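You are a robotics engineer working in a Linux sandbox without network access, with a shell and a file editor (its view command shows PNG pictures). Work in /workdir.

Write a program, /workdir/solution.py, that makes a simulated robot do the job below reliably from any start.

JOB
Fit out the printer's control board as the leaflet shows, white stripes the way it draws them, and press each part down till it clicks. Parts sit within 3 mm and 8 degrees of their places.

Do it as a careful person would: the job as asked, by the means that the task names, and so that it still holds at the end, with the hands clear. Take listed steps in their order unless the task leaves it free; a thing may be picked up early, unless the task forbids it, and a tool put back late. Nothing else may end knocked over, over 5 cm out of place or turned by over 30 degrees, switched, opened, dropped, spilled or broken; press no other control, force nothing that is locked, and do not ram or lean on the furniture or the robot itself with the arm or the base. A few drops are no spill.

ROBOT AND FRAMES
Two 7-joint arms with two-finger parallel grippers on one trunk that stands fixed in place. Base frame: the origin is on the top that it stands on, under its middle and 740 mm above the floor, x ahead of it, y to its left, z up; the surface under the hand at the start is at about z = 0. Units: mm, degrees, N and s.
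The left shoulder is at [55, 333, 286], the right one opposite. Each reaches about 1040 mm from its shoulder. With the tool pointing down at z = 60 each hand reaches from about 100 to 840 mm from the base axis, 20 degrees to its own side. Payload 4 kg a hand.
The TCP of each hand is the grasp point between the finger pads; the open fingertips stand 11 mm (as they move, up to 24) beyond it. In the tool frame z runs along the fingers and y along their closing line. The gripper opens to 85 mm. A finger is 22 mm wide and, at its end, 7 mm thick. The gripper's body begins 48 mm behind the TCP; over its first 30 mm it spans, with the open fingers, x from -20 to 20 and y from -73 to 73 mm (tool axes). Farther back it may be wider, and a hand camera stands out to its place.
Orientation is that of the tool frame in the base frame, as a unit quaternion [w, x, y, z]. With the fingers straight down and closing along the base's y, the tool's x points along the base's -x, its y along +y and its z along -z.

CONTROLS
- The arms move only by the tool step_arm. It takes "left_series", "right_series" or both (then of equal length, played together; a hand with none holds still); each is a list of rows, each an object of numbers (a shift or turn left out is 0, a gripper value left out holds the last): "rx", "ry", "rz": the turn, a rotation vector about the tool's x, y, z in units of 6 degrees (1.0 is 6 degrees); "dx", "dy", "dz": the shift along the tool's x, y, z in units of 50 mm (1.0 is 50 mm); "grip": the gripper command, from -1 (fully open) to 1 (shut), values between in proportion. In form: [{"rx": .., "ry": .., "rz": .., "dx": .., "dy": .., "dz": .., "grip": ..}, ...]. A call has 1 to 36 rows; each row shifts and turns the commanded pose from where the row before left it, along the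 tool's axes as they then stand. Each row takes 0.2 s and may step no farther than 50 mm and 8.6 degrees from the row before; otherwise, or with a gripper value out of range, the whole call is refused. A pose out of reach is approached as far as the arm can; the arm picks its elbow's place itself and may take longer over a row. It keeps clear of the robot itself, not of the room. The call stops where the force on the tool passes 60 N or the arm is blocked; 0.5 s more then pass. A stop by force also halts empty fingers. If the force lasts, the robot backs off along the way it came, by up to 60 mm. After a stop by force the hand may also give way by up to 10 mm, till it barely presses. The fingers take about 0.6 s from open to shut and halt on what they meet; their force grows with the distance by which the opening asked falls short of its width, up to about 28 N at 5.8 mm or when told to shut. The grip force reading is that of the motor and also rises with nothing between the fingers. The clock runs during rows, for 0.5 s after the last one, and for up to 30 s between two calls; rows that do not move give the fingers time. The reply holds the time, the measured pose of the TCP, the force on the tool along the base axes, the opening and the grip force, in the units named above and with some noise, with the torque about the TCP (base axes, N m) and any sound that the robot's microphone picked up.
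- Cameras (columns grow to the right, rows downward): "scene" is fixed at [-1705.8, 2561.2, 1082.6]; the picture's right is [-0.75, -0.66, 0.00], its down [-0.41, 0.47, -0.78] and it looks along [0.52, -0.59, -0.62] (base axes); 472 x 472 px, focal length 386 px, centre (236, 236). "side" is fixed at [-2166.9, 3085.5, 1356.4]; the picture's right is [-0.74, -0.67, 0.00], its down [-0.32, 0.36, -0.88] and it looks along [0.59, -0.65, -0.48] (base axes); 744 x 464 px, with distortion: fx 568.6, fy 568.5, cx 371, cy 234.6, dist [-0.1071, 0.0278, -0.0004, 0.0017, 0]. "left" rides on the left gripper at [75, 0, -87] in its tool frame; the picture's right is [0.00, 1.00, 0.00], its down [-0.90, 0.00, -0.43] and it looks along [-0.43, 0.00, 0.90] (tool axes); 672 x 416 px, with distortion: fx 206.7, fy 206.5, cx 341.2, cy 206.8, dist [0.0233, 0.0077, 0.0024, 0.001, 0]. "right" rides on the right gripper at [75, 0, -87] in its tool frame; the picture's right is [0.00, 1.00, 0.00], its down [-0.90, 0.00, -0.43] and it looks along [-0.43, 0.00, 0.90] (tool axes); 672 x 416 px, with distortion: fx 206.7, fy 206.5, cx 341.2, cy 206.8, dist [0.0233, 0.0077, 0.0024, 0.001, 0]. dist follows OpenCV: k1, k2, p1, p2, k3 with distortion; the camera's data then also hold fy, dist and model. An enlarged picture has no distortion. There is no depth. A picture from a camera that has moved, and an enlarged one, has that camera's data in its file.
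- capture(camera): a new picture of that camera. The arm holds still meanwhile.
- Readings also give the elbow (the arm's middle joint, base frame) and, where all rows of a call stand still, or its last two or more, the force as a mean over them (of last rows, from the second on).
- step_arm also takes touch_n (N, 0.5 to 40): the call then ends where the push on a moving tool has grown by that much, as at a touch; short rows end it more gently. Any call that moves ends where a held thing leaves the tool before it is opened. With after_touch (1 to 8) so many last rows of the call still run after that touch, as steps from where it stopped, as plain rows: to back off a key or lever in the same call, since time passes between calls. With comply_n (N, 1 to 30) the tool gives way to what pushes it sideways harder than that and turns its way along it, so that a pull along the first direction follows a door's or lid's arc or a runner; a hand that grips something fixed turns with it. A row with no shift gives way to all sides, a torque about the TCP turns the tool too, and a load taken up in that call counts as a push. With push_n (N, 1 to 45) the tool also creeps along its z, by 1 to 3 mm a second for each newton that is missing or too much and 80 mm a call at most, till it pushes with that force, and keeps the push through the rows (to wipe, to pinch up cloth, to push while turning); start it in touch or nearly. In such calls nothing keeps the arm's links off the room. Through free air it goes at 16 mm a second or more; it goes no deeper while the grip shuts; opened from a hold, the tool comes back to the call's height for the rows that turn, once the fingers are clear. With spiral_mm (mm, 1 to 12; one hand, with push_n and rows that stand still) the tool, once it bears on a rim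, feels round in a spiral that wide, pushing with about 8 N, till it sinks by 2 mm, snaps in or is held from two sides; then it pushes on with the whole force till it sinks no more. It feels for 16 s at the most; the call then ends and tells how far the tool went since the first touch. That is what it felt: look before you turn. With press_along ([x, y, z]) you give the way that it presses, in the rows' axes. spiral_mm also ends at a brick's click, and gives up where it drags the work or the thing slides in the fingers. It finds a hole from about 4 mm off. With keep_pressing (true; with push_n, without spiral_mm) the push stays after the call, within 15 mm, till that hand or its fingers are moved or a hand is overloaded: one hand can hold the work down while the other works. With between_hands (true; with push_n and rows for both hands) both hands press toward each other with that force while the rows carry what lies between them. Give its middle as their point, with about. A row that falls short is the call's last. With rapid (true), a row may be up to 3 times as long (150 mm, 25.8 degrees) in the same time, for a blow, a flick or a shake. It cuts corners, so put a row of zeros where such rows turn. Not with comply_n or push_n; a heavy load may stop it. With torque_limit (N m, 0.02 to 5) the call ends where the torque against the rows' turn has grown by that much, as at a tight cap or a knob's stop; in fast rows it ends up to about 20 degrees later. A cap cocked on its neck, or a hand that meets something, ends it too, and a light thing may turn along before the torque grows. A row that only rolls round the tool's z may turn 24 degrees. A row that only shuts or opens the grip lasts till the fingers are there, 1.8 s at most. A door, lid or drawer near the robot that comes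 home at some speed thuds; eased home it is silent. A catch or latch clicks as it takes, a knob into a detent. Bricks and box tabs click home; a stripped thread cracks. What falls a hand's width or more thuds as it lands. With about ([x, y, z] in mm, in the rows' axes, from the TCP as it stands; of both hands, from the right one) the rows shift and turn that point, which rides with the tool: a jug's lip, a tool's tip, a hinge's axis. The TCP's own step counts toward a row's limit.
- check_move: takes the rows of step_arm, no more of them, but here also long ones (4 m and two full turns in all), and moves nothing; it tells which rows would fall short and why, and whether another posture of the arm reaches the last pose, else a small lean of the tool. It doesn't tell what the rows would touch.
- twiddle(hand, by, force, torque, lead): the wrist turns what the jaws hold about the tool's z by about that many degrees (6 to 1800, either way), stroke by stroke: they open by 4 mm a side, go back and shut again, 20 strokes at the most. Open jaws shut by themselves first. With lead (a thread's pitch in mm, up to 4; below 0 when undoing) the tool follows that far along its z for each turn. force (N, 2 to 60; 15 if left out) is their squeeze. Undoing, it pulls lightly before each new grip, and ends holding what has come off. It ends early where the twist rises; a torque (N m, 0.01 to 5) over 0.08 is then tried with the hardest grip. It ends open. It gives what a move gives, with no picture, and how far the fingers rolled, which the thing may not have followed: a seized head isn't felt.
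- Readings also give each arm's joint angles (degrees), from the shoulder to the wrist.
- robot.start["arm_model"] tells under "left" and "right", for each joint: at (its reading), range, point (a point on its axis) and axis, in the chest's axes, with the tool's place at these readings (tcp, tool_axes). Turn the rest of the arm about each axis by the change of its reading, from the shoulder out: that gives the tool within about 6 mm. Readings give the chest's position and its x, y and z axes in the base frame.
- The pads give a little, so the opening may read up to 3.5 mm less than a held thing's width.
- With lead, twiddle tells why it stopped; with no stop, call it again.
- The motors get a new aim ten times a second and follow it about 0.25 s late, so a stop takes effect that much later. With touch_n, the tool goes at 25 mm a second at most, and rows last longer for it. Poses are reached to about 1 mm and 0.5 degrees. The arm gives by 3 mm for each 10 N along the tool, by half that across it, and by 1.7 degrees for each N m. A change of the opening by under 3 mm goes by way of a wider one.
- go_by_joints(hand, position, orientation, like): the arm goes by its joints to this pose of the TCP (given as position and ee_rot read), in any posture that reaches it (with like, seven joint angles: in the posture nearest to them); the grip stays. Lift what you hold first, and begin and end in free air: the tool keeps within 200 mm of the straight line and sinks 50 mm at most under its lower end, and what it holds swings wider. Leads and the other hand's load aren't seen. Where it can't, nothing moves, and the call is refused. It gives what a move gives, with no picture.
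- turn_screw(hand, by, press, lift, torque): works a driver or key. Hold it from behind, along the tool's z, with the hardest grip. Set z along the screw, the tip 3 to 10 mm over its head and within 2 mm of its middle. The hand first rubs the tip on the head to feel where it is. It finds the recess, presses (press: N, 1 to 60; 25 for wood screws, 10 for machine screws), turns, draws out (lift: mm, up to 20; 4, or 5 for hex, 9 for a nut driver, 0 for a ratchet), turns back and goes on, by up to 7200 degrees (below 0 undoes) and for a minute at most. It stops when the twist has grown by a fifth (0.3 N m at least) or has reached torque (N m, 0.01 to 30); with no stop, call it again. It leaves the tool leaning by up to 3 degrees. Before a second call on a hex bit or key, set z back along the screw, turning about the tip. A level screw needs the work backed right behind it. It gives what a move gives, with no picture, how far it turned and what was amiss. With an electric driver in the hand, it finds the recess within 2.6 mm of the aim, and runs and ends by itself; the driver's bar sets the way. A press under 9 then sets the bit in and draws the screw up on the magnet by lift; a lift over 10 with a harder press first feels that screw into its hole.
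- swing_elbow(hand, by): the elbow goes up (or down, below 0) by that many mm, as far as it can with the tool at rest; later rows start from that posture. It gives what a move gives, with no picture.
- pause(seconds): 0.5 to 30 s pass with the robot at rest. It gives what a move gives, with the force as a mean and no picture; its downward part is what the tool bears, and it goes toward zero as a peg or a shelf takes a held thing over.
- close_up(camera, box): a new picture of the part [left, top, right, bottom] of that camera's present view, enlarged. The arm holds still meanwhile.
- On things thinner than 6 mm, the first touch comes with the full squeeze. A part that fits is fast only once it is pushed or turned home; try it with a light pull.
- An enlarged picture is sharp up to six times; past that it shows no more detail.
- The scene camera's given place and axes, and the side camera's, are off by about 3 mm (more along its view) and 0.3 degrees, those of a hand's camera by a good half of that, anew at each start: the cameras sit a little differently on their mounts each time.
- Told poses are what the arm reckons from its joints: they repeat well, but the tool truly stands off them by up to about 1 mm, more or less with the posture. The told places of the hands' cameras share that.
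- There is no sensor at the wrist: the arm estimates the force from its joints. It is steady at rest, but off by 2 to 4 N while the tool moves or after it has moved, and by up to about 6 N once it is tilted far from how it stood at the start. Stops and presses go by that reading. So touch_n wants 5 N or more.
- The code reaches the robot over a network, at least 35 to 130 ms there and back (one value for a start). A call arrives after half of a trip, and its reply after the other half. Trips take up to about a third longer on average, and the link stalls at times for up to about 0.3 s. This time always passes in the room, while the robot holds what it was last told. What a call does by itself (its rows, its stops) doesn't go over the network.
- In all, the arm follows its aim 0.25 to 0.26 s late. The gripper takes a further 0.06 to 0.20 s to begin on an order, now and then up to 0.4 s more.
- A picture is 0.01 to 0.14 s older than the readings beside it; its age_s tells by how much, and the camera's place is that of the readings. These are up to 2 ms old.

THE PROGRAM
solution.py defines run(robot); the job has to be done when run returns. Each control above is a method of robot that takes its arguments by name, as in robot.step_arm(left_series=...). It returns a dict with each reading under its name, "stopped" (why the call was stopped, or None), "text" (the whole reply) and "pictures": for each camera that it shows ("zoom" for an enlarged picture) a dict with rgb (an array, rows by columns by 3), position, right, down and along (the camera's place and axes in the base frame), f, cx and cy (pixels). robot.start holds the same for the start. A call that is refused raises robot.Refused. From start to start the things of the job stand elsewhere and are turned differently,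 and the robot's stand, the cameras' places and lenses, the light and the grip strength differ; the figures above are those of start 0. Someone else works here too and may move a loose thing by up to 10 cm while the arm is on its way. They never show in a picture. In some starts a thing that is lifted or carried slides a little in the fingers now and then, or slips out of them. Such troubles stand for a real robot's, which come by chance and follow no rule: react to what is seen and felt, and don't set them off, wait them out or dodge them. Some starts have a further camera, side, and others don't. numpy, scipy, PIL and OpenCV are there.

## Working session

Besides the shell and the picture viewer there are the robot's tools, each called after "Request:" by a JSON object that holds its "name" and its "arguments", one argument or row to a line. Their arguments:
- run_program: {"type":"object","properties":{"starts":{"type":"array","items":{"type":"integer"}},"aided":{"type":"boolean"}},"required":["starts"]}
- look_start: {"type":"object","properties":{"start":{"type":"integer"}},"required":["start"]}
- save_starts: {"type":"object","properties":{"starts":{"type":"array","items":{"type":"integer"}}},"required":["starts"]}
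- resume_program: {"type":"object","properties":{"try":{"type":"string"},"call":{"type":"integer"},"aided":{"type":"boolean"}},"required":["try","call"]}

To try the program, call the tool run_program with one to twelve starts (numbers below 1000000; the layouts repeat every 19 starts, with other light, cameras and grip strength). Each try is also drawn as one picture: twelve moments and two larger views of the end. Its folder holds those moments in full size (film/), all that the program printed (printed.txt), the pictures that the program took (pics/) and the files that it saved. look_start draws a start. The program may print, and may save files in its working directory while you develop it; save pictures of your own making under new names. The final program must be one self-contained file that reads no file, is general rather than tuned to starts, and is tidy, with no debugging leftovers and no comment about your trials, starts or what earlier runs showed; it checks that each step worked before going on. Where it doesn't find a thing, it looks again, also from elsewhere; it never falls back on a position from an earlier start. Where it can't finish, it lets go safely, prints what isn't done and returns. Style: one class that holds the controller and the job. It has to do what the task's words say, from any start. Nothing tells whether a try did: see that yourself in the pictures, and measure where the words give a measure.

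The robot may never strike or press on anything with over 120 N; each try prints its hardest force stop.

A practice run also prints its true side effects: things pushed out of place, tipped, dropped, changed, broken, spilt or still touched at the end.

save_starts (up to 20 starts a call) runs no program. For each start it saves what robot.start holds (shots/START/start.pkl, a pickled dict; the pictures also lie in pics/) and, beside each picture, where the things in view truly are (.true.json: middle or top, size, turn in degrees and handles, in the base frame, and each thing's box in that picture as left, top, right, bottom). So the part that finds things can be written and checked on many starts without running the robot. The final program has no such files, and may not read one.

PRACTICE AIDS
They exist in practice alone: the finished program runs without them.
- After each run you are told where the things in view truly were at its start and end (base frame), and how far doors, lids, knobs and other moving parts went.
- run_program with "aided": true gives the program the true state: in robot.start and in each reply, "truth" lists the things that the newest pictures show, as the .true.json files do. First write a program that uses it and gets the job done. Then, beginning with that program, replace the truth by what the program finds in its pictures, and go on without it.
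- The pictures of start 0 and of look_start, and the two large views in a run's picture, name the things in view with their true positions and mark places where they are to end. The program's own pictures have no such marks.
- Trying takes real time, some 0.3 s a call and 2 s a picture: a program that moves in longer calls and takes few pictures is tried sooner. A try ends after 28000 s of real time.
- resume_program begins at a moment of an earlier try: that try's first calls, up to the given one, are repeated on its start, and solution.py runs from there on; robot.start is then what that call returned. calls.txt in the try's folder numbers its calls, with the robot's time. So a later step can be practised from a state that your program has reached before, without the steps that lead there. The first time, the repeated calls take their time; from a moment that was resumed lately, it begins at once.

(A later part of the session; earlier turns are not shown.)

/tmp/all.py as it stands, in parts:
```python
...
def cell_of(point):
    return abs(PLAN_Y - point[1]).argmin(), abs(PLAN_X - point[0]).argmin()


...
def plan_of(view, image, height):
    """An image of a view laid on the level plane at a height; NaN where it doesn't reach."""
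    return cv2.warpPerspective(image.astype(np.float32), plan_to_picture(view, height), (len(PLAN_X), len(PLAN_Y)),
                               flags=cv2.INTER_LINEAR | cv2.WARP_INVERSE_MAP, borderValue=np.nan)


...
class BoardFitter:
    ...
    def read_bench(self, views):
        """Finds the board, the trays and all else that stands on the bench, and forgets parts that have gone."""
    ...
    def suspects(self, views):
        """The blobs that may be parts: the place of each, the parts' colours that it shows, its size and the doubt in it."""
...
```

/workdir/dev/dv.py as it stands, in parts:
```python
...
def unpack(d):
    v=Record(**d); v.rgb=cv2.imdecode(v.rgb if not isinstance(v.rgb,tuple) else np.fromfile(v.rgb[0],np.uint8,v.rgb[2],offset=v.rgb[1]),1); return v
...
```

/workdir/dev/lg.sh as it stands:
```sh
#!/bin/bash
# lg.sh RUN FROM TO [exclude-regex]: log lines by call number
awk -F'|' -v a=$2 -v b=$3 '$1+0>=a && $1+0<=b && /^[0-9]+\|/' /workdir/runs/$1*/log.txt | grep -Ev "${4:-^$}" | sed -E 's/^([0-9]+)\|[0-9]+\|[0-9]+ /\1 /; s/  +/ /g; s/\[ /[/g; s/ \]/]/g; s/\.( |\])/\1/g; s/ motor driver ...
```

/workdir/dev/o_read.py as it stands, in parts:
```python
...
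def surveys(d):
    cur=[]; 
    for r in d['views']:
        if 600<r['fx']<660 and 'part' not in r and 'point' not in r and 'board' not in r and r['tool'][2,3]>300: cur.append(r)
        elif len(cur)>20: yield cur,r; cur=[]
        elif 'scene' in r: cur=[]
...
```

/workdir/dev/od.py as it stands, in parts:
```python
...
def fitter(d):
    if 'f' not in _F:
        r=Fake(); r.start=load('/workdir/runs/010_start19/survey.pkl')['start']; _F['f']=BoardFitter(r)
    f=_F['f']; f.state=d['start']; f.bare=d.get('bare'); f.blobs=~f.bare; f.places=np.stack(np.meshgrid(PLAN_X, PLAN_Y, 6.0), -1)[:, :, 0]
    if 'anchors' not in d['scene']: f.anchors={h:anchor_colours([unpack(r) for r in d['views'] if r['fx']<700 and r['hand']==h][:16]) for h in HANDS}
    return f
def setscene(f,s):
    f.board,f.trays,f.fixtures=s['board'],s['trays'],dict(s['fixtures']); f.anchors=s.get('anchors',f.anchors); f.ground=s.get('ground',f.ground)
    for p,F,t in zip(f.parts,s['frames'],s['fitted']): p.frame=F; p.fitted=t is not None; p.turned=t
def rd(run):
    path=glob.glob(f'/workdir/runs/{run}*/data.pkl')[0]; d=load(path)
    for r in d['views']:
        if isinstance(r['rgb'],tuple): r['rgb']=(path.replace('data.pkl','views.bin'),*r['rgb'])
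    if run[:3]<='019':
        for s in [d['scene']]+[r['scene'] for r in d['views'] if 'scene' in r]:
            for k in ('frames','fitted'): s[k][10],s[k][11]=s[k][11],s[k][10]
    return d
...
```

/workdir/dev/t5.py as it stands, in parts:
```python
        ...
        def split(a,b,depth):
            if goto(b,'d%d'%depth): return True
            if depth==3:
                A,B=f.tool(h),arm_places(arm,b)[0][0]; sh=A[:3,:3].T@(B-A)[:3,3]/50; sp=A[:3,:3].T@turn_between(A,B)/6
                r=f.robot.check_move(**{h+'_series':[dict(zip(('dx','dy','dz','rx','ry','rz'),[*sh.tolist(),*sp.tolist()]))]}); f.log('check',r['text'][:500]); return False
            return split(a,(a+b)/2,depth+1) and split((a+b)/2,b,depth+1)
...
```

```bash
cd /workdir; cat src/o_survey.py
```

```text
    def explain(self, view, without=()):
        """Adds to a view how well the known scene, but for some parts, explains each pixel."""
        view.tones = tones_of(view, self.anchors[view.hand])
        view.usual, limits = share(view.tones, 'bench'), {} if self.board is None else bare_board(view, self.board)
        for shape, frame in self.trays + ([] if self.board is None else [(self.board_model(), self.board)]):
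            for paint in set(shape.paints):
                covered = silhouette(view, shape, frame, 1.5, np.array(shape.paints) == paint)
                view.usual = np.maximum(view.usual, covered * share(view.tones, paint) * limits.get(paint, 1))
            rims = silhouette(view, shape, frame, 1.5, (shape.high - shape.low)[:, :2].min(1) < 5)
            shaded = rims | silhouette(view, shape, frame, 7) & ~silhouette(view, shape, frame, 0)
            view.usual = np.maximum(view.usual, shaded * share(view.tones, 'black'))
        view.occluders = [(finger_model(view.gap), view.tool)]
        view.occluders += [(self.fixtures[name].shape, pose()) for name in ('columns', 'mast')]
        others, load = [part for part in self.parts if part.frame is not None and part not in without], self.held[view.hand]
        view.occluders += [(part.kind.solid, part.frame) for part in others if not part.fitted]
        if load and load.part not in without:
            view.occluders.append((load.part.kind.solid, view.tool @ load.hold))
        for shape, frame in view.occluders:
            view.usual[silhouette(view, shape, frame, 1.0)] = np.nan
        view.occluders += [(part.kind.solid, part.frame) for part in others if part.fitted]
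        view.ground = cv2.warpPerspective(self.ground.astype(np.uint8), plan_to_picture(view, 0), view.usual.shape[::-1]) > 0
        return view

    def tall_things(self):
        return [(thing.shape, thing.frame) for name, thing in self.fixtures.items() if name in ('columns', 'mast', 'tall')]

    def views_of(self, views, point, margin):
        """The views that show a point."""
        return [view for view in views if inside(view, project(view, point), margin)
                and not hidden(view, point[None], self.tall_things())[0]]

    def board_model(self):
        """The board with the parts fitted so far."""
        return model(BOARD.boxes + [(paint_of(paint, part.colour), low, high, radius) for part in self.parts if part.fitted
                                    for paint, low, high, radius in boxes_at(part.kind.looks, part.seat @ part.turned)
                                    if high[2] > part.seat[2, 3] + 0.01])

    def place_board(self, frame):
        self.board = frame
        for part in self.parts:
            if part.fitted:
                part.frame = frame @ part.seat @ part.turned

    def find_flat(self, views, shape, colour='', ups=(Z,)):
        """The pose of a big thing that lies on the bench, with one of some directions of its frame up; else None."""
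        found = [(1.0, None)]
        for rest in (on_bench(shape, up) for up in ups):
            for frame, match in locate(views, model(boxes_at(shape, rest)), colour):
                frame, support = refine(self.views_of(views, frame[:3, 3], -100), shape, frame @ rest,
                                        (6, 6, 0.5, 0.2, 0.2, 4), (7, 5, 3, 2))
                found.append((match + support + 0.1 if support > 0.25 else 0, frame))
        return max(found, key=lambda one: one[0])[1]

    def overviews(self):
        """Pictures of the whole bench from above; each time from slightly other places."""
        views, (x, shift) = [], SURVEY_SHIFTS[self.surveys % len(SURVEY_SHIFTS)]
        self.surveys += 1
        for hand in (self.working, OTHER[self.working]) if self.anchors else HANDS[::-1]:
            self.use(hand)
            own, pads = [], []
            for y, yaw in SURVEY_STATIONS[hand]:
                if any(self.travel(hand, pose((x, y + shift + 75 * np.sign(yaw), z), turn(Z, yaw) @ DOWN)) for z in (430, 380, 320)):
                    if self.gap(hand) < WIDE_OPEN - 3:
                        self.set_gap(hand, WIDE_OPEN)
                    if hand not in self.anchors:
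                        pads.append([self.look_at(hand, carry(self.tool(hand), pad.mean((0, 1)) + 22 * (CORNERS - 0.5)))
                                     for pad in pad_edges()])
                    own += [self.zoom(hand, (left, top, left + 220, top + 136)) for left in (131, 331) for top in (0, 112)]
            if pads:
                self.calibrate(hand, pads)
                self.anchors[hand] = anchor_colours(own)
                for view in own:
                    view.pose = view.tool @ self.mount[hand]
            views += own
        return views

    def read_bench(self, views):
        """Finds the board, the trays and all else that stands on the bench, and forgets parts that have gone."""
        for view in views:
            self.explain(view, self.parts)
        board = self.find_flat(views, self.board_model())
        if board is not None:
            self.place_board(board)
        self.trays = [(shape, frame) for shape in TRAYS for frame in [self.find_flat(views, shape)] if frame is not None]
        for part in self.parts:
            if part.kind_name == 'fan bridge' and not part.fitted:
                part.frame = self.find_flat(views, part.kind.looks, part.colour, part.kind.ups[:3])
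            elif part.frame is not None and not part.fitted:
                if max((paint_match(view, part.kind.looks, part.frame, part.colour)[0]
                        for view in self.views_of(views, part.frame[:3, 3], 15)), default=0) < -0.1:
                    part.frame = None
        for view in views:
            self.explain(view)

        def strange_at(height, cramped=False):
            """How strange each place looks in all views; where things may hide it from most of them, in two."""
            plans = np.array([plan_of(view, 1 - view.usual, height) for view in views])
            return np.sort(np.nan_to_num(plans), 0)[-2] if cramped else np.fmin.reduce(plans)

        self.places, strange = np.stack(np.meshgrid(PLAN_X, PLAN_Y, 6.0), -1)[:, :, 0], strange_at(6)
        for shape, frame in self.scenery():
            floor, rim = (PCB_TOP, 8) if shape is BOARD else (4, 0)
            within = (abs(carry(inverse(frame), self.places)[..., :2]) < shape.size[:2] / 2 - rim).all(-1)
            strange[within] = np.fmax.reduce([strange_at(floor + lift, shape is BOARD)[within] for lift in (3, 9, 16)])
            self.places[within, 2] = floor + 8
        bare = np.nan_to_num(np.fmax.reduce([plan_of(view, share(view.tones, 'bench'), 0) for view in views]))
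        top, wall = bench_outline(bare > 0.5)
        unknown = np.where(np.isnan(strange), (PLAN_X > 450) & (PLAN_Y < -400)[:, None], strange > 0.45) & top
        big = opened(ndimage.binary_fill_holes(ndimage.binary_closing(opened(unknown, 5), iterations=2)), 56)
        self.fixtures.pop('unseen', None)
        self.fixtures['wall'] = fixture([box('', 200, 4000, 0, 1200, 100, 1000)], 8.0, wall)
        heights = big_heights(big, (strange_at(90) > 0.45) & top, self.board)
        self.fixtures['tall'] = fixture(boxes_over(heights), 2.0)
        self.ground = top & ~ndimage.binary_dilation(heights > 0)
        self.blobs = unknown & self.ground
        self.bare = self.ground & np.isfinite(strange)
        self.mark_clutter()

    def mark_clutter(self):
        """Takes the known parts out of the plan of unexplained blobs, and keeps clear of the rest."""
        for part in self.parts:
            if part.frame is not None:
                near = abs(carry(inverse(part.frame), self.places[self.blobs]) - part.kind.solid.middle)
                self.blobs[self.blobs] = (near > part.kind.solid.size / 2 + (1 if part.fitted else 7)).any(-1)
        clutter = opened(self.blobs, 5) & (self.places[..., 2] < PCB_TOP)
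        heights = np.maximum.reduce([14 * clutter, 24 * opened(clutter, 12), 60 * opened(clutter, 28), 110 * opened(clutter, 44)])
        self.fixtures['clutter'] = fixture(boxes_over(heights), 0.5)

    def suspects(self, views):
        """The blobs that may be parts: the place of each, the parts' colours that it shows, its size and the doubt in it."""
        density = cv2.GaussianBlur(self.blobs.astype(np.float32), (0, 0), 5 / CELL) * (PLAN_Y > PLAN_Y[0] + 35)[:, None]
        patches, square = ndimage.label(self.blobs)[0], np.stack(np.meshgrid(*[range(-12, 13)] * 2, 0), -1)[:, :, 0]
        sizes, found = np.append(0, np.bincount(patches.ravel())[1:]) * CELL ** 2, []
        while density.max() > 0.2:
            row, column = np.unravel_index(density.argmax(), density.shape)
            point, size = self.places[row, column], sizes[patches[max(0, row - 3):row + 4, max(0, column - 3):column + 4]].max()
            seen = [(sample(view.tones, pixels), sample(view.usual, pixels))
                    for view in self.views_of(views, point, 10) for pixels in [project(view, point + square)]]
            colours = {colour for colour in COLOURS if any(area_of(colour, *one) > 25 for one in seen)}
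            found.append(Record(point=point, colours=colours, big=size > 1500,
                                doubt=4 * max(0, 0.5 - density.max()) + 1.5 * self.litter[row, column]))
            cv2.circle(density, (int(column), int(row)), int(22 / CELL), 0, -1)
        return found

    def survey(self):
        """Looks the bench over, and then closely at its blobs till every part is found."""
        views = self.overviews()
        self.read_bench(views)
        spots, last = self.suspects(views), np.array([400, 1000, 0]) if self.lost_at is None else self.lost_at
        for _ in range(10 + 2 * sum(part.frame is None for part in self.parts)):
            missing = [part for part in self.parts if part.frame is None or part.merit < PLAIN]
            spots = [spot for spot in spots if self.blobs[np.linalg.norm(self.places - spot.point, axis=2) < 7].any()]
            if not missing or not spots:
                break
            spots.sort(key=lambda spot: np.linalg.norm(spot.point - last) / 1500 + spot.doubt + min(
                0.7 * sum(np.linalg.norm(spot.point - other) < 15 for other in part.not_at) - (part.colour in spot.colours)
                + (spot.big != (part.kind_name == 'fan bridge')) for part in missing))
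            last = spots.pop(0).point
            if self.examine(last, missing):
                self.mark_clutter()
            else:
                for part in missing:
                    part.not_at.append(last)
        if all(part.frame is not None for part in self.parts):
            self.litter = ndimage.maximum_filter(self.blobs & (self.places[..., 2] < PCB_TOP), 5)

    # -------------------------------------------------------------- looking closely

    def go_and_see(self, point, eyes, distance, facing=Z):
        """Brings a hand's camera to where it sees a point well: on a face that looks some way, from another side than these eyes."""
        axes = [turn(Z, yaw) @ DOWN @ turn(Y, lean) for yaw in range(0, 360, 30) for lean in (-12, 10, 30, 50)]
        tools = np.array([pose(point - rotation @ (10, 0, distance + more), rotation) for more in (0, 50) for rotation in axes])
        sights = (tools @ self.mount['left'])[:, :3, 3] - point
        costs = abs(np.degrees(np.arccos(unit(sights)[:, 2])) - 32) / 12 + np.linalg.norm(sights, axis=1) / 30
        costs += 20 * np.maximum(0, 0.55 - unit(sights) @ facing)
        for eye in eyes:
            costs += 6 * (unit(sights) @ unit(eye - point) > 0.8)
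        for shape, frame in self.tall_things() + self.scenery() + [
                (part.kind.solid, part.frame) for part in self.parts if part.frame is not None]:
            costs += 3 * (cast(shape, carry(inverse(frame), point + 20 * unit(sights)), sights @ frame[:3, :3])[0] < 1)
        choices = []
        for hand in HANDS:
            options, awkward = postures(self.arms[hand], tools)
            awkward += abs(options - self.joints(hand)).max(2) / 80
            best = options[np.arange(len(tools)), awkward.argmin(1)]
            room = clearance(self.arm_bodies(hand, best, self.gap(hand)), together([self.obstacles(), self.parked_arm(OTHER[hand])]))
            choices += [(cost, hand, k) for k, cost in enumerate(costs + awkward.min(1) + 2 * (hand != self.working))
                        if room[k] > 5 and np.isfinite(cost)]
        for _, hand, k in sorted(choices)[:4]:
            self.use(hand)
            if self.travel(hand, tools[k]):
                return hand
        return None

    def settle(self, kind, frame, eye, span, leaning=False):
        """Slides a part's pose along the line of sight till it rests on what is under it; if leaning, on a floor."""
        ray = unit(carry(frame, kind.looks.middle) - eye)
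        frames = np.array([shifted(frame, ray * step) for step in np.arange(-span, span, 0.2)])
        things = self.scenery() + [(self.fixtures['bench'].shape, pose())]
        things += [(other.kind.solid, other.frame) for other in self.parts if other.fitted and not leaning]
        under = [solids(model([one for one in shape.boxes if not leaning or min(np.subtract(one[2], one[1])[:2]) > 50]), place, 0.0)
                 for shape, place in things]
        room = clearance(solids(kind.solid, frames, 0.0), together(under), 1.0)
        sunk = np.argmax(np.append(room, -9) < -2)
        free = np.flatnonzero(room[:sunk] > 0)
        return frames[max(free.max(initial=0), sunk - 14)] if 0 < sunk < len(frames) else frame

    def identify(self, view, point, parts, hints):
        """Which of some parts lies near a point in a view, and how: all answers, the best first. hints are earlier ones.

        What has no colour and lies beyond the bare bench, like the leaflet's paper, counts as background.
        """
        view.usual = np.maximum(view.usual, ~view.ground * share(view.tones, 'steel or black'))
        eye, blob, pixel = view.pose[:3, 3], blob_near(view, point), pixel_size(view, point)
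        if not blob.any():
            return []
        if blob.sum() * pixel ** 2 < 1.5 * max(np.sort(part.kind.looks.size)[1:].prod() for part in parts):
            ray = rays_through(view, ndimage.center_of_mass(blob)[::-1])
            point = eye + ray * (point[2] - eye[2]) / ray[2]
        unexplained = evidence(1.0, view.usual[blob]).sum() * pixel ** 2
        shown = {paint: area_of(paint, view.tones[blob], view.usual[blob]) * pixel ** 2 for paint in ('black', *COLOURS)}
        guesses, answers = [], []
        for name, kind in KINDS.items():
            rivals = sorted((part for part in self.parts if part.kind is kind and (part in parts or not part.sure)),
                            key=lambda part: -shown[part.colour])
            if not any(part in parts for part in rivals):
                continue
            sure = all(shown[rivals[0].colour] > 2 * shown[other.colour] + 3 for other in rivals[1:])
            part = next(part for part in rivals if sure or part in parts)
            if shown[part.colour] + shown['black'] * ('black' in kind.looks.paints) > 15:
                guesses += [Record(part=part, frame=frame, merit=speaking, sure=sure)
                            for frame, speaking in likely_poses(view, point, kind, part.colour, 6)]

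        cut_off = blob[[0, -1]].any() or blob[:, [0, -1]].any()

        def looks_right(guess, frame):
            looks = guess.part.kind.looks
            return sum(paint_match(view, looks, frame, guess.part.colour, unexplained)) - 5 * stray_edges(view, looks, frame)

        def answer(guess, frame, reach, flat=False, leaning=False):
            kind, scale = guess.part.kind, max(1, guess.part.kind.looks.size.max() / 55)
            freedom = (3, 3, 0.7, 0.3, 0.3, 8) if flat else (3, 3, 3, 8, 8, 8)
            frame, support = refine([view], kind.looks, self.settle(kind, frame, eye, 25, leaning), freedom,
                                    np.geomspace(reach * scale, 0.4, 5), view.occluders + self.scenery())
            colours, shades = paint_match(view, kind.looks, frame, guess.part.colour, unexplained)
            merit = (support + colours) / 2 - 0.06 * cut_off - 0.2 * (lowest(frame, kind.solid.corners) < -7)
            merit = merit if shown[guess.part.colour] > 4 else min(merit - 0.1, PLAIN - 0.01)
            answers.append(Record(part=guess.part, frame=frame, sure=guess.sure, leaning=leaning, support=support,
                                  merit=merit, rank=merit + 0.4 * shades + 0.03 * flat - 3 * stray_edges(view, kind.looks, frame)))
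            answers.sort(key=lambda one: -one.rank)

        guesses.sort(key=lambda guess: -guess.merit)
        for guess in guesses[:8]:
            if guess.merit > 0.7 * guesses[0].merit:
                answer(guess, guess.frame, 2.5)
                if guess.part.kind_name == 'fan bridge':
                    answer(guess, self.settle(guess.part.kind, guess.frame, eye, 75, True), 2.5, leaning=True)
        for hint in hints:
            answer(hint, hint.frame, 2.5)
        for _ in range(3):
            for one in answers[:3]:
                if one.merit > 0.3 and apart(one.frame, laid_flat(one.part.kind, one.frame))[1] > 5:
                    answer(one, one.frame, 1.5, leaning=True)
            if not answers or answers[0].merit < 0.45:
                break
            best, kind = answers[0], answers[0].part.kind
            answer(best, laid_flat(kind, best.frame), 1.5, True, True)
            for flat, frame in ((True, laid_flat(kind, best.frame)), (False, best.frame)):
                for other in sorted(look_alikes(kind, frame), key=lambda other: -looks_right(best, other))[:4 if flat else 2]:
                    answer(best, other, 1.5, flat)
            for axis in (X, -X, Y, -Y):
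                middle = carry(best.frame, kind.body.middle)
                answer(best, pose(middle, turn(axis, 12)) @ shifted(best.frame, -middle), 1.5, leaning=best.leaning)
            if answers[0].rank < best.rank + 0.04:
                break
        return answers

    def examine(self, point, parts, hints=()):
        """Looks closely at a place, from several sides if need be. Tells whether one of some parts lies there."""
        eyes, earlier, size = [], [], max(70, min(1.5 * part.kind.looks.size.max() for part in parts))
        ease = 0 if self.litter[cell_of(point)] else self.leniency
        for attempt in range(3):
            hand = self.go_and_see(point, eyes, size + 20)
            if hand is None:
                return False
            view = self.explain(self.look_at(hand, point + size * (CORNERS - 0.5) * (1, 1, 0.3)), parts)
            eyes.append(view.pose[:3, 3])
            answers = self.identify(view, point, parts, [*hints, *earlier])
            if not answers or answers[0].merit < 0.45 - ease:
                return False
            best = answers[0]
            agreed = any(one.part.kind is best.part.kind and outlines_apart(best.part.kind, one.frame, best.frame) < 3.5 for one in earlier)
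            rival = best.part.merit if best.part in parts and best.part.frame is not None else 0
            if best.merit > max(rival, PLAIN - 0.04 * attempt - ease * (1 + agreed)) and (best.sure or attempt):
                self.accept(best, view, parts)
                return True
            earlier.append(best)
        return False

    def accept(self, answer, view, missing):
        """Takes an answer for true. If its part was thought to lie elsewhere, a missing one of that kind lies there."""
        part, kind = answer.part, answer.part.kind
        if part not in missing:
            twin = next(other for other in missing if other.kind is kind)
            twin.frame, twin.sure, twin.merit, twin.stripe_seen = part.frame, False, part.merit, part.stripe_seen
        leaning = answer.leaning or apart(answer.frame, laid_flat(kind, answer.frame))[1] > 5
        frame = self.settle(kind, answer.frame, view.pose[:3, 3], 5, leaning)
        stripe = stripe_turn(view, kind, frame)
        part.frame, part.stripe_seen = (frame, False) if stripe is None else (frame @ stripe, True)
        part.sure, part.merit = answer.sure, answer.merit
```

```bash
cd /workdir; cat dev/o_v.py dev/od.py dev/o_read.py dev/o_board.py; ls runs/030_start158 | head -20; W=190 dev/lg.sh 030_start158 0 64 'slide True|snap|board True|None n0|nothing' | head -60
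```

```text
# o_v.py [-u] RUN:calls ... : examine views with the best answer (and the 'usual' mask with -u)
exec(open('/workdir/dev/od.py').read())
U='-u' in sys.argv; ims=[]
for a in [a for a in sys.argv[1:] if a!='-u']:
    run,calls=a.split(':'); d=rd(run); f=fitter(d); P={p.name:p for p in f.parts}
    for r in d['views']:
        if str(r['call']) in calls.split(','):
            v=unpack(r); items=[]
            if r.get('answers'): items=[(P[r['answers'][0][0]].kind.looks,r['answers'][0][1])]
            elif 'fit' in r: items=[(P[r['part']].kind.looks,r['fit'])]
            ims.append(cv2.resize(draw(v,items,gain=1.15) if items else bgr(v,1.15),(470,291),interpolation=cv2.INTER_AREA))
            if U:
                setscene(f,r['scene']); v=f.explain(v,[P[n] for n in r.get('parts',[r.get('part')])]); ims.append(cv2.resize(cv2.cvtColor((np.nan_to_num(v.usual,nan=.5)*255).astype(np.uint8),cv2.COLOR_GRAY2BGR),(470,291),interpolation=cv2.INTER_AREA))
mont(ims,'pics/m.png',min(len(ims),4 if U else 3),1)
exec(open('/workdir/dev/dv.py').read())
exec(open('/workdir/dev/truths.py').read())
def tname(p): return {'blue processor module':'processor module','yellow relay':'bed relay','pale fan bridge':'fan bridge'}.get(p.name,p.name)
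class Fake: Refused=Exception
_F={}
def fitter(d):
    if 'f' not in _F:
        r=Fake(); r.start=load('/workdir/runs/010_start19/survey.pkl')['start']; _F['f']=BoardFitter(r)
    f=_F['f']; f.state=d['start']; f.bare=d.get('bare'); f.blobs=~f.bare; f.places=np.stack(np.meshgrid(PLAN_X, PLAN_Y, 6.0), -1)[:, :, 0]
    if 'anchors' not in d['scene']: f.anchors={h:anchor_colours([unpack(r) for r in d['views'] if r['fx']<700 and r['hand']==h][:16]) for h in HANDS}
    return f
def setscene(f,s):
    f.board,f.trays,f.fixtures=s['board'],s['trays'],dict(s['fixtures']); f.anchors=s.get('anchors',f.anchors); f.ground=s.get('ground',f.ground)
    for p,F,t in zip(f.parts,s['frames'],s['fitted']): p.frame=F; p.fitted=t is not None; p.turned=t
def rd(run):
    path=glob.glob(f'/workdir/runs/{run}*/data.pkl')[0]; d=load(path)
    for r in d['views']:
        if isinstance(r['rgb'],tuple): r['rgb']=(path.replace('data.pkl','views.bin'),*r['rgb'])
    if run[:3]<='019':
        for s in [d['scene']]+[r['scene'] for r in d['views'] if 'scene' in r]:
            for k in ('frames','fitted'): s[k][10],s[k][11]=s[k][11],s[k][10]
    return d
def bgr(v,g=1): return np.clip(v.rgb[...,::-1]*float(g),0,255).astype(np.uint8)
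def compare(run):
    d=rd(run); f=fitter(d); setscene(f,d['scene']); T=TRUTHS[int(run.split('start')[1])%19][2]
    for p in f.parts:
        t=T[tname(p)]
        if p.frame is None: print(run,'MISSING',p.name,t['centre'],t['tilt']); continue
        e=carry(p.frame,p.kind.looks.middle)-t['centre']; tilt=angle(p.frame[:3,2],Z); yaw=(math.degrees(math.atan2(p.frame[1,0],p.frame[0,0]))-t['yaw']); sy=360/len(p.kind.turns); yaw=(yaw+sy/2)%sy-sy/2
        if np.linalg.norm(e)>3.5 or abs(tilt-t['tilt'])>5 or (t['tilt']<45 and abs(yaw)>4): print(run,p.name,t['centre'],'err',e.round(1),'tilt %.1f/%d yaw %.1f'%(tilt,t['tilt'],yaw))
exec(open('/workdir/dev/od.py').read())
def surveys(d):
    cur=[]; 
    for r in d['views']:
        if 600<r['fx']<660 and 'part' not in r and 'point' not in r and 'board' not in r and r['tool'][2,3]>300: cur.append(r)
        elif len(cur)>20: yield cur,r; cur=[]
        elif 'scene' in r: cur=[]
if __name__=='__main__':
  for run in sys.argv[1:]:
    d=rd(run); f=fitter(d)
    for n,(V,nxt) in enumerate(surveys(d)):
        if 'scene' not in nxt: continue
        setscene(f,nxt['scene']); B=f.board; t0=time.time(); b0=f.parts[-1].frame
        if n==0: f.board=None; f.trays=[]
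        V=[unpack(r) for r in V]; f.read_bench(V); S=f.suspects(V); b=f.parts[-1].frame
        print(run[-2:],nxt['call'],len(V),'board d',np.round(apart(B,f.board),2),'bridge',b0 is not None and (b0[:3,3].round(),b0[2,:3].round(1)),b is not None and (b[:3,3].round(),b[2,:3].round(1)),len(S),'coloured',sum(bool(s.colours-{'grey','pale'}) for s in S),'%.0fs'%(time.time()-t0),flush=True)
exec(open('/workdir/dev/o_read.py').read().split("if __name__")[0])
for a in sys.argv[1:]:
    run,calls=a.split(':')
    d=rd(run); f=fitter(d)
    for V,nxt in surveys(d):
        if str(V[0]['call']) not in calls.split(','): continue
        setscene(f,nxt['scene']); c=V[0]['call']; V=[unpack(r) for r in V]; f.litter=~np.ones_like(f.ground)
        if c<60: f.board=None
        f.read_bench(V); S=f.suspects(V)
        print(run[-3:],c,[p.name for p in f.parts if p.frame is None][:3] if c>60 else '',[(s.point[:2].astype(int).tolist(),round(float(s.doubt),1),*sorted(s.colours)) for s in S if s.point[2]>20],flush=True)
calls.txt
data.pkl
film
film.png
log.txt
pics
printed.txt
solution.py
views.bin
31 calibrate right [1.29 -1.17 -3.27] [[1.3, -1.2, -3.3], [1.3, -1.2, -3.3], [1.3, -1.2, -3.3], [1.3, -1.2, -3.3]]
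33 travel FAILED left [390 795 430] z[0 0 -1] x[0 -1 0] from [-82 -2 8 105 0 78 -120]
61 calibrate left [0.31 1.47 1.48] [[0.3, 1.5, 1.5], [0.3, 1.5, 1.5], [0.4, 1.5, 1.5], [0.3, 1.5, 1.4]]
64 identify left [562 472 6] redD c[562.6 471.1 6.8] up[0 0 1] yaw76 m 0.91 s 0.97 | other None | alt 0.65
```

```bash
cd /workdir; W=190 dev/lg.sh 030_start161 0 330 'slide True|snap|board True|None n0|340 855|390 795|nothing|travel True' | head -90
```

```text
31 calibrate right [-0.37 -0.42 -1.73] [[-0.3, -0.4, -1.8], [-0.4, -0.4, -1.7], [-0.4, -0.4, -1.7], [-0.4, -0.4, -1.7]]
33 travel FAILED left [390 795 430] z[0 0 -1] x[0 -1 0] from [-92 -2 -2 105 0 78 151]
61 calibrate left [-1.35 0.49 -0.86] [[-1.3, 0.5, -0.8], [-1.3, 0.5, -0.9], [-1.4, 0.5, -0.9], [-1.4, 0.6, -0.9]]
63 identify left [436 400 6] orangeS c[434.7 400.8 6.5] up[0 0 1] yaw-83 m 0.81 s 0.88 | other None | alt 0.74
65 identify left [454 254 12] redD c[452 251.9 10.5] up[0 0 -1] yaw-54 m 0.80 s 0.84 | other CPU 0.40 | alt 0.80
67 identify left [454 254 12] orangeD c[452 252.1 10.4] up[0 0 -1] yaw126 m 0.77 s 0.92 | other redD 0.77 | alt 0.78
71 identify left [438 150 6] purpleS c[436.9 149.1 6.4] up[0 0 1] yaw-85 m 0.83 s 0.95 | other None | alt 0.72
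73 identify left [358 96 6] purpleD c[357.1 94.5 6.5] up[0 0 1] yaw-156 m 0.82 s 0.81 | other None | alt 0.52
75 identify left [298 132 6] greenD c[296.4 130.6 6.4] up[0 0 1] yaw172 m 0.93 s 0.99 | other greenP 0.48 | alt 0.58
77 identify left [294 62 6] greenS c[293.8 60.5 6.5] up[0 0 1] yaw-134 m 0.87 s 0.83 | other greenP 0.45 | alt 0.76
79 identify left [340 20 6] greenP c[339.2 19.6 10.4] up[0 -0.03 1] yaw87 m 0.81 s 0.80 | other None | alt 0.58
81 identify left [334 -88 6] redS c[333.3 -89 6.5] up[0 0 1] yaw-3 m 0.83 s 0.94 | other red fuse 0.45 | alt 0.70
83 identify left [288 -192 12] CPU c[279.2 -187.4 16.5] up[0 0 1] yaw64 m 0.83 s 0.81 | other None | alt 0.65
85 identify left [234 -202 12] blue fuse c[231.6 -203.2 10] up[0.88 -0.39 0.27] yaw-77 m 0.94 s 0.95 | other None | alt 0.67
87 identify left [372 -230 12] red fuse c[374.5 -228.6 6.6] up[1 0 0] yaw177 m 0.84 s 0.92 | other None | alt 0.75
89 identify left [446 -208 12] greyP c[444.3 -207.3 15.4] up[0 0 1] yaw43 m 0.85 s 0.86 | other None | alt 0.71
92 identify left [502 -188 6] yellow relay c[497.4 -187.6 11.9] up[0 0 1] yaw-170 m 0.91 s 1.00 | other None | alt 0.66
99 identify left [532 -458 6] redD c[535.5 -453.6 17.6] up[-0.63 0.73 -0.25] yaw54 m 0.17 s 0.47 | other None | alt 0.11
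102 identify left [436 -432 6] redD c[434.8 -433.3 8.2] up[-0.06 0.05 -1] yaw0 m 0.38 s 0.57 | other None | alt 0.41
105 identify left [410 -542 6] redD c[409.7 -550.1 12.2] up[0.54 -0.43 0.72] yaw18 m 0.28 s 0.38 | other None | alt 0.18
107 identify left [412 -564 6] redD c[410.4 -561.6 6.8] up[-0.17 0.08 0.98] yaw180 m 0.38 s 0.52 | other None | alt 0.27
125 identify right [416 -706 6] redD c[419.6 -711.1 13.5] up[-0.04 -1 -0.07] yaw80 m 0.21 s 0.40 | other None | alt 0.20
128 identify right [410 -728 6] redD c[414.8 -723.6 13.6] up[-0.01 -0.99 -0.15] yaw66 m 0.26 s 0.60 | other None | alt 0.21
131 identify right [438 -712 6] redD c[435.9 -720.8 13.8] up[-0.03 -0.73 -0.68] yaw128 m 0.09 s 0.26 | other None | alt 0.09
135 identify right [224 154 6] redD c[223 152.6 7.1] up[0 0 1] yaw76 m 0.51 s 0.97 | other None | alt 0.34
137 identify right [224 154 6] redD c[222.5 151.7 7.1] up[0.08 0.04 1] yaw75 m 0.44 s 0.83 | other None | alt 0.28
154 identify left [572 402 6] redD c[564.8 398.3 13.8] up[0.39 -0.46 -0.8] yaw-144 m 0.32 s 0.17 | other None | alt 0.32
164 identify left [390 -552 6] redD c[398.6 -553.5 9.3] up[-0.17 -0.08 0.98] yaw71 m -0.09 s 0.09 | other None | alt None
167 identify left [516 -474 6] redD c[519.7 -467.6 16.1] up[-0.74 0.58 -0.32] yaw53 m 0.05 s 0.37 | other None | alt 0.05
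173 survey missing ['redD'] (613s)
173 ===== purpleD purpleD c[357.4 94.5 7] up[0 0 1] yaw-156
173 plan purpleD right w19 lean30 c8.6 cost 9.8 SEAT
178 sight d[1 0.3 0] [0 0 0] f0.99 c1.00
180 sight d[-0.1 0.1 0] [0 0 0] f0.96 c0.99
182 set_gap gap 18.9 force 24 F[-0.4 2.3 0.2]
185 hold True [0.1 -0.1 0] [0 -0.1 0] f1.00 
185 plan purpleD right w19 lean30 c8.6 cost 9.5 SEAT
188 hold True [0.2 -0.1 -0.2] [0.1 0 -0.1] f1.00 
190 hold True [0.2 -0.1 -0.1] [0 0 -0.1] f0.98 
193 press_in True at [0.2 0.1 0.5] []
198 seat True True [0.1 0.1 0.9] [0 0 0] f0.99
198 FITTED purpleD
198 ===== greenD greenD c[296.8 130.6 7.1] up[0 0 1] yaw172
198 plan greenD right w19 lean0 c1.5 cost 1.8 SEAT
201 sight d[0.7 -0.2 0.2] [-0.1 0 0] f0.98 c0.99
203 sight d[0 0.1 0.1] [-0.1 0 0.1] f1.00 c0.97
205 set_gap gap 18.9 force 24 F[-1.7 0.3 4]
208 hold True [-0.5 -0.1 -0.2] [0 0 0] f0.94 
208 plan greenD right w19 lean0 c1.7 cost 1.8 SEAT
211 hold True [-0.4 -0.1 -0.3] [0 -0.1 0] f0.80 
213 hold True [-0.4 -0.1 -0.3] [0 0 0] f0.89 
216 press_in True at [0 -0.2 0.1] []
221 seat True True [-0.2 -0.1 -0.1] [-0.1 -0.4 -0.1] f0.98
221 FITTED greenD
221 ===== redD False
244 travel FAILED left [340 855 430] z[0 0 -1] x[0 -1 0] from [-86 -2 4 105 0 78 -90]
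281 identify right [460 -704 6] redD c[472.3 -696.7 11.1] up[-0.09 0.41 -0.91] yaw89 m 0.19 s 0.65 | other None | alt 0.17
287 identify right [430 -576 6] redD c[416.3 -572.1 14.3] up[-0.37 0.87 0.33] yaw-93 m 0.13 s 0.40 | other None | alt 0.10
289 identify right [408 -584 6] redD c[406.4 -574.8 14.6] up[-0.45 0.34 0.83] yaw-180 m 0.16 s 0.35 | other None | alt 0.10
291 identify right [410 -562 6] redD c[407.5 -561.7 14.5] up[0.59 0.07 0.81] yaw0 m 0.44 s 0.65 | other None | alt 0.42
295 identify right [410 -562 6] redD c[413 -558.3 11.1] up[0.42 -0.25 0.87] yaw16 m 0.21 s 0.27 | other None | alt 0.20
298 identify right [412 -540 6] redD c[405.3 -549.4 13.2] up[0.29 0.4 0.87] yaw24 m 0.05 s 0.15 | other None | alt 0.04
300 identify right [390 -552 6] redD c[398 -558.1 9.7] up[0.05 0.09 0.99] yaw91 m 0.15 s 0.44 | other None | alt 0.23
307 identify right [436 -432 6] redD c[430.4 -431.4 16] up[0.67 0.1 -0.74] yaw1 m 0.51 s 0.84 | other None | alt 0.51
310 identify right [436 -432 6] redD c[436.4 -434.8 8.2] up[0.07 0.13 -0.99] yaw-180 m 0.37 s 0.55 | other None | alt 0.40
310 survey missing ['redD'] (240s)
```

```bash
cd /workdir; python3 dev/o_v.py -u 030_start161:65,67,135,137; cat src/e_paint.py
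```

```text
# ------------------------------------------------------------------ colours
# Tones are hue, saturation and brightness, balanced so that the bench and the lightest things keep their colours.

BENCH_COLOUR, LIGHT_COLOUR = np.array([0.762, 0.895, 1.0]), np.array([1.6, 1.555, 1.43])
ANY_HUE = (-180, 360)
PAINTS = {
    'bench': ((192, 217), (0.15, 0.32), (0.3, 1.35)),
    'blue': ((205, 232), (0.34, 2), (0.3, 9)),
    'green': ((110, 170), (0.2, 2), (0.15, 9)),
    'red': ((-15, 11), (0.25, 2), (0.2, 9)),
    'orange': ((12, 33), (0.38, 2), (0.2, 9)),
    'yellow': ((35, 60), (0.42, 2), (0.4, 9)),
    'purple': ((245, 295), (0.2, 2), (0.15, 9)),
    'brass': ((28, 62), (0.08, 0.6), (0.45, 9)),
    'tray': ((20, 65), (0.055, 0.28), (0.6, 9)),
    'black': (ANY_HUE, (-1, 0.2), (-1, 0.58)),
    'grey': (ANY_HUE, (-1, 0.11), (0.45, 1.35)),
    'pale': (ANY_HUE, (-1, 0.11), (0.7, 1.8)),
    'steel': (ANY_HUE, (-1, 0.14), (0.45, 9)),
    'plate': (ANY_HUE, (-1, 0.14), (0.45, 9)),
    'lacquer': ((65, 180), (0.07, 2), (0.1, 9)),
    'glare': (ANY_HUE, (-1, 0.24), (0.7, 9)),
    'white': (ANY_HUE, (-1, 0.16), (1.15, 9)),
}


def anchor_colours(views):
    """The commonest bluish colour in some pictures, and that of their lightest things."""
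    logs = np.log(np.vstack([view.rgb[::8, ::8].reshape(-1, 3) for view in views]) + 6.0)
    tints, blueness = logs - logs.mean(1, keepdims=True), logs[:, 2] - logs[:, 0]
    colour = np.median(logs[blueness > np.percentile(blueness, 80)], 0)
    for _ in range(5):
        alike = (np.linalg.norm(tints - colour + colour.mean(), axis=1) < 0.06) & (abs(logs.mean(1) - colour.mean()) < 0.4)
        colour = np.median(logs[alike], 0)
    lightest = logs[np.argsort(logs.mean(1))[int(0.95 * len(logs)):]]
    return np.exp(colour), np.exp(np.median(lightest, 0))


def tones_of(view, anchors):
    bench, light = anchors
    colours = cv2.GaussianBlur(np.float32(view.rgb), (0, 0), 0.7) + 6
    gains = np.log(BENCH_COLOUR / bench), np.log(LIGHT_COLOUR / light)
    lightness = np.clip((colours.mean(2, keepdims=True) - bench.mean()) / (light.mean() - bench.mean()), 0, 1)
    balanced = (colours * np.exp(gains[0] + lightness * (gains[1] - gains[0]))).astype(np.float32)
    tones = cv2.cvtColor(balanced, cv2.COLOR_RGB2HSV)
    tones[..., 0] = (tones[..., 0] + 35) % 360 - 35
    return tones


def share(tones, paint):
    """How well each pixel's tone suits a paint, from 0 to 1."""
    if ' or ' in paint:
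        return np.maximum.reduce([share(tones, one) for one in paint.split(' or ')])
    result = 1.0
    for k, ((low, high), softness) in enumerate(zip(PAINTS[paint], (10, 0.06, 0.2))):
        result = result * np.clip(np.minimum(tones[..., k] - low, high - tones[..., k]) / softness + 0.5, 0, 1)
    return result


def paint_of(name, colour):
    return name.replace('own', colour)


def silhouette(view, shape, frame, margin, boxes=None):
    """The pixels that a model's boxes, grown by a margin, cover."""
    mask = np.zeros(view.rgb.shape[:2], np.uint8)
    grown = carry(frame, shape.corners.reshape(-1, 8, 3) + margin * (2 * CORNERS - 1))
    for corners in grown if boxes is None else grown[boxes]:
        depth = (corners - view.pose[:3, 3]) @ view.pose[:3, 2] - 20
        ahead, behind = np.nonzero(np.outer(depth > 0, depth <= 0))
        cuts = corners[ahead] + (corners[behind] - corners[ahead]) * (depth[ahead] / (depth[ahead] - depth[behind]))[:, None]
        if depth.max() > 0:
            outline = project(view, np.vstack([corners[depth > 0], cuts]))
            cv2.fillConvexPoly(mask, cv2.convexHull(outline.astype(np.int32)), 1)
    return mask.view(bool)


def bare_board(view, frame):
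    """For the paints of the board, how well each pixel suits it: the plate doesn't show through the circuit board,
    and what is lighter than that is round about lies on it, but for lettering and for glare, which has no edge."""
    top = silhouette(view, model([PCB]), frame, -0.7)
    bare = top & ~silhouette(view, model(SOCKETS), frame, 1.0) & (share(view.tones, PCB[0]) > 0.5)
    if bare.sum() < 100:
        return {}
    shades, pixel = np.log(view.tones[..., 2] + 0.05), pixel_size(view, carry(frame, PCB_TOP * Z))
    filled = np.clip(np.where(bare, shades, np.median(shades[bare])) * 50 + 150, 0, 255).astype(np.uint8)
    around = cv2.medianBlur(cv2.resize(filled, None, fx=pixel / 2, fy=pixel / 2, interpolation=cv2.INTER_NEAREST), 25)
    suits = np.clip(2.5 - top * (shades - (cv2.resize(around, shades.shape[::-1]) - 150.0) / 50) / 0.14, 0, 1)
    patches = ndimage.label(top & (ndimage.gaussian_gradient_magnitude(shades, 1.5) < 0.02 + 0.02 * pixel))[0]
    green = np.bincount(patches.ravel(), (bare * suits * share(view.tones, 'lacquer')).ravel())
    smooth = (patches > 0) & (green[patches] * pixel ** 2 > 200)
    letters = silhouette(view, LETTERING, frame, 0.8) * (1 - share(view.tones, 'green'))
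    suits = np.maximum.reduce([suits, letters, ndimage.binary_dilation(smooth, iterations=2)])
    on_sockets = silhouette(view, SOCKET_TOPS, frame, -0.5) * share(view.tones, 'green')
    return {'plate': ~top, PCB[0]: (suits * (1 - on_sockets)).astype(np.float32)}


# ------------------------------------------------------------------ the plan of the bench
# A plan is an array with a row for each CELL mm along y and a column for each along x.

CELL = 2.0
PLAN_X, PLAN_Y = np.arange(0, 860, CELL), np.arange(-780, 1100, CELL)


def cell_of(point):
    return abs(PLAN_Y - point[1]).argmin(), abs(PLAN_X - point[0]).argmin()


def plan_to_picture(view, height):
    lens = np.array([[view.fx, 0, view.cx], [0, view.fy, view.cy], [0, 0, 1]])
    return lens @ inverse(view.pose)[:3] @ np.array([[CELL, 0, PLAN_X[0]], [0, CELL, PLAN_Y[0]], [0, 0, height], [0, 0, 1]])


def plan_of(view, image, height):
    """An image of a view laid on the level plane at a height; NaN where it doesn't reach."""
    return cv2.warpPerspective(image.astype(np.float32), plan_to_picture(view, height), (len(PLAN_X), len(PLAN_Y)),
                               flags=cv2.INTER_LINEAR | cv2.WARP_INVERSE_MAP, borderValue=np.nan)


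def paint_plan(views, paint, height):
    """How much of a paint the views show, on average, at each place at a height."""
    total, count = 0.0, 1e-3
    for view in views:
        plan = plan_of(view, share(view.tones, paint), height)
        total, count = total + np.nan_to_num(plan), count + np.isfinite(plan)
    return (total / count).astype(np.float32)


def locate(views, shape, colour):
    """Some poses at which a big flat model, with bare bench round it, matches the paints from above, and how well."""
    ring = 8.0
    step = 2 * CELL
    reach = math.ceil((np.hypot(*shape.size[:2]) / 2 + ring) / step)
    line = np.arange(-2 * reach, 2 * reach + 1) * CELL
    spots = np.stack([*np.meshgrid(line, line), np.full((len(line),) * 2, 100.0)], -1)
    distance, which, _ = cast(shape, spots.reshape(-1, 3), np.tile(-Z, (spots[..., 0].size, 1)))
    paints = np.where(np.isfinite(distance), np.array([paint_of(name, colour) for name in shape.paints])[which], '')
    paints[(paints == '') & (abs(spots[..., :2]) < shape.size[:2] / 2 + ring).all(-1).ravel()] = 'bench'
    layers = []
    for paint in set(paints) - {''}:
        mask = paints == paint
        height = np.median(np.maximum(0, 100 - distance[mask]))
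        layers.append((cv2.pyrDown(paint_plan(views, paint, height)), mask.reshape(len(line), -1) / np.float32(mask.sum() ** 0.75)))
    yaws, scores, found = np.arange(0, 360, 5), [], []
    for yaw in yaws:
        rotation = cv2.getRotationMatrix2D((2 * reach, 2 * reach), -int(yaw), 1)
        scores.append(sum(cv2.filter2D(plan, -1, cv2.pyrDown(cv2.warpAffine(kernel, rotation, kernel.shape)),
                                       borderType=cv2.BORDER_CONSTANT) for plan, kernel in layers))
    scores = np.array(scores) * 4 / sum(kernel.sum() for _, kernel in layers)
    while len(found) < 3:
        k, row, column = np.unravel_index(scores.argmax(), scores.shape)
        found.append((pose((PLAN_X[2 * column], PLAN_Y[2 * row], 0), turn(Z, yaws[k])), scores.max()))
        scores[:, max(0, row - 20):row + 20, max(0, column - 20):column + 20] = 0
    return found


def rectangles(mask):
    """Covers a mask with rectangles: first row, first column, rows and columns of each."""
    left = mask.copy()
    for row, column in np.argwhere(mask):
        if left[row, column]:
            columns = np.argmin(np.append(mask[row, column:], False))
            rows = np.argmin(np.append(mask[row:, column:column + columns].all(1), False))
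            left[row:row + rows, column:column + columns] = False
            yield row, column, rows, columns


def opened(mask, size):
    """The parts of a plan's mask that are at least so many mm wide."""
    square = np.ones((int(size / CELL) | 1,) * 2, np.uint8)
    return cv2.morphologyEx(mask.astype(np.uint8), cv2.MORPH_OPEN, square).view(bool)


def boxes_over(heights):
    """Boxes that cover a plan of heights."""
    heights, step = ndimage.maximum_filter(heights, 3)[1::3, 1::3], 3 * CELL
    levels = (0, 14, 24, 40, 60, 85, 110, 140, 170, 200, 235, 275, 360)
    return [box('', columns * step, rows * step, 0, top, PLAN_X[1] + (column + (columns - 1) / 2) * step,
                PLAN_Y[1] + (row + (rows - 1) / 2) * step)
            for below, top in zip(levels, levels[1:]) if ((heights > below) & (heights <= top)).any()
            for row, column, rows, columns in rectangles(heights > below)]


def big_heights(big, lofty, board):
    """How tall the big things of a plan may be. The one that stands by the board is the leaflet, which leans back.

    lofty is what shows well above the bench: it adds things whose sides mirror the bench.
    """
    patches, count = ndimage.label(big)
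    leaflet = np.zeros(big.shape, bool)
    if count and board is not None:
        nearness = 1 / (100 + np.hypot(PLAN_X - board[0, 3], PLAN_Y[:, None] - board[1, 3])) ** 2
        leaflet = patches == 1 + np.argmax(ndimage.sum(nearness, patches, range(1, count + 1)))
    index, others = np.arange(len(PLAN_X)), big & ~leaflet
    depth = CELL * (index - np.maximum.accumulate(np.where(leaflet, 0, index), 1))
    lofty = opened(lofty, 30) & ndimage.maximum_filter(others, (int(260 / CELL), int(30 / CELL)))
    return np.maximum.reduce([np.minimum(2.05 * depth + 5, 275) * leaflet, 140 * ndimage.maximum_filter(others | lofty, 5),
                              360 * ndimage.binary_dilation(opened(others, 100), iterations=15, mask=others)])


def bench_outline(bare):
    """From the plan of bare bench: the plan of the whole bench top, and the pose of the wall behind it."""
    patches = ndimage.label(opened(bare, 14))[0]
    rows, columns = np.nonzero((patches > 0) & (np.bincount(patches.ravel())[patches] * CELL ** 2 > 12000))
    hull = cv2.convexHull(np.column_stack([columns, rows]).astype(np.int32))[:, 0]
    sides = np.roll(hull, -1, 0) - hull
    far = (sides[:, 1] - 5 * abs(sides[:, 0])).argmax()
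    slope = sides[far, 0] / sides[far, 1]
    corner = round(hull[far, 0] - slope * hull[far, 1])
    top = cv2.fillConvexPoly(np.zeros(bare.shape, np.uint8), cv2.convexHull(np.vstack([hull, (corner, 0)]).astype(np.int32)), 1)
    return ndimage.binary_erosion(top, iterations=3), pose((PLAN_X[0] + CELL * corner, PLAN_Y[0], 0), turn(Z, -math.degrees(slope)))
```

View /workdir/pics/m.png

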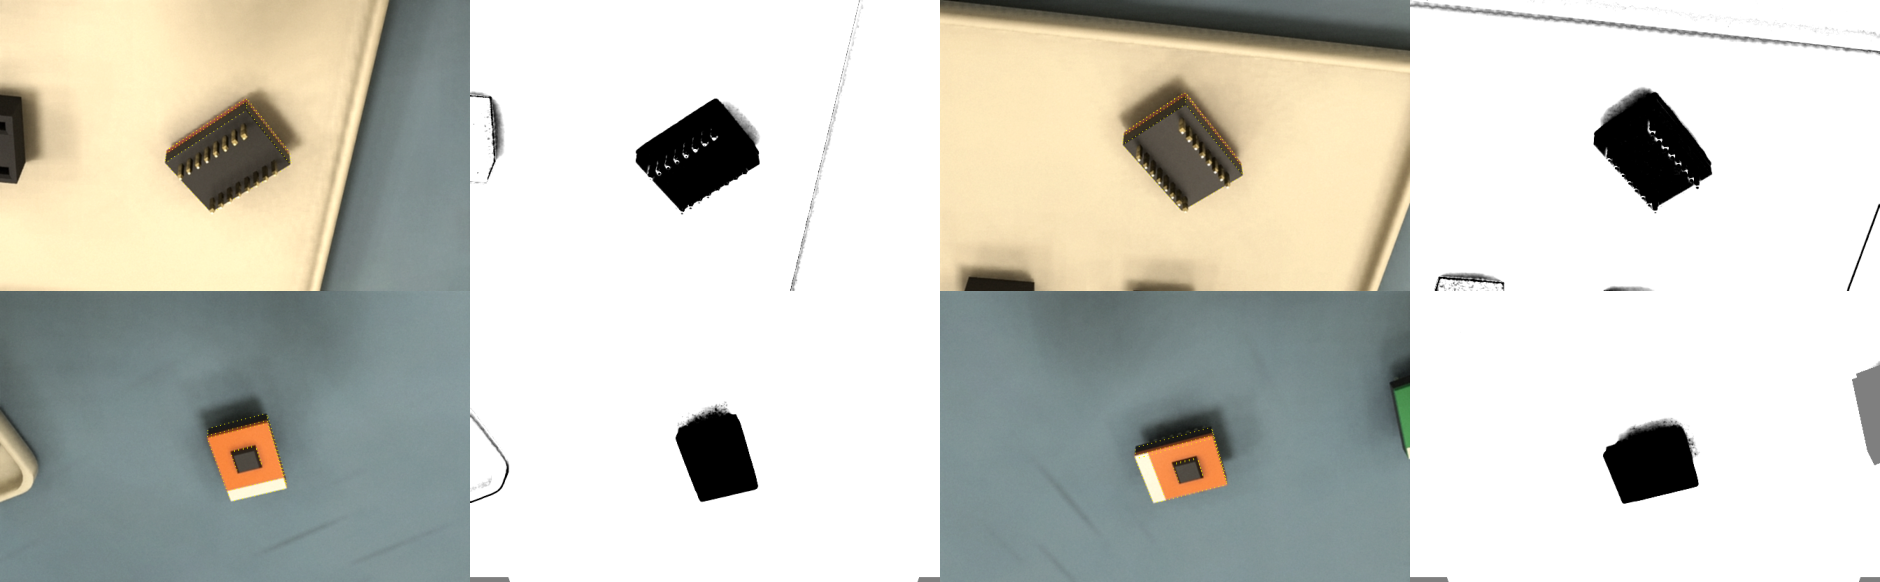

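```bash
cd /workdir; cat > dev/o_plan_img.py <<'E'
exec(open('/workdir/dev/o_read.py').read().split("if __name__")[0])
run,call=sys.argv[1].split(':')
d=rd(run); f=fitter(d)
for V,nxt in surveys(d):
    if V[0]['call']<int(call): continue
    setscene(f,nxt['scene']); c=V[0]['call']; V=[unpack(r) for r in V]; f.litter=~np.ones_like(f.ground)
    if c<60:
        f.board=None; f.trays=[]
        for p in f.parts: p.frame=None
    f.read_bench(V); S=f.suspects(V)
    tot=0;cnt=1e-3
    for v in V:
        pl=np.stack([plan_of(v,v.rgb[...,k],3) for k in (2,1,0)],-1); tot=tot+np.nan_to_num(pl); cnt=cnt+np.isfinite(pl)
    im=np.clip(tot/cnt,0,255).astype(np.uint8); im2=im.copy()
    im2[~f.ground]=im2[~f.ground]//2+np.array([0,0,100],np.uint8); im2[f.blobs]=(255,255,0)
    for s in S: cv2.circle(im2,cell_of(s.point)[::-1],8,(0,255,255),1)
    o=np.vstack([np.rot90(x[::-1],1) for x in (im,im2)]); cv2.imwrite('pics/m.png',cv2.resize(o,None,fx=1.5,fy=1.5))
    print(c,len(V),[(s.point[:2].astype(int).tolist(),round(float(s.doubt),1)) for s in S][:60]); print([(np.round(fr[:3,3]),sh.size) for sh,fr in f.trays]); break
E
python3 dev/o_plan_img.py 030_start158:0
```

```text
Traceback (most recent call last):
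  File "/workdir/dev/o_plan_img.py", line 6, in <module>
    setscene(f,nxt['scene']); c=V[0]['call']; V=[unpack(r) for r in V]; f.litter=~np.ones_like(f.ground)
               ~~~^^^^^^^^^
KeyError: 'scene'
```

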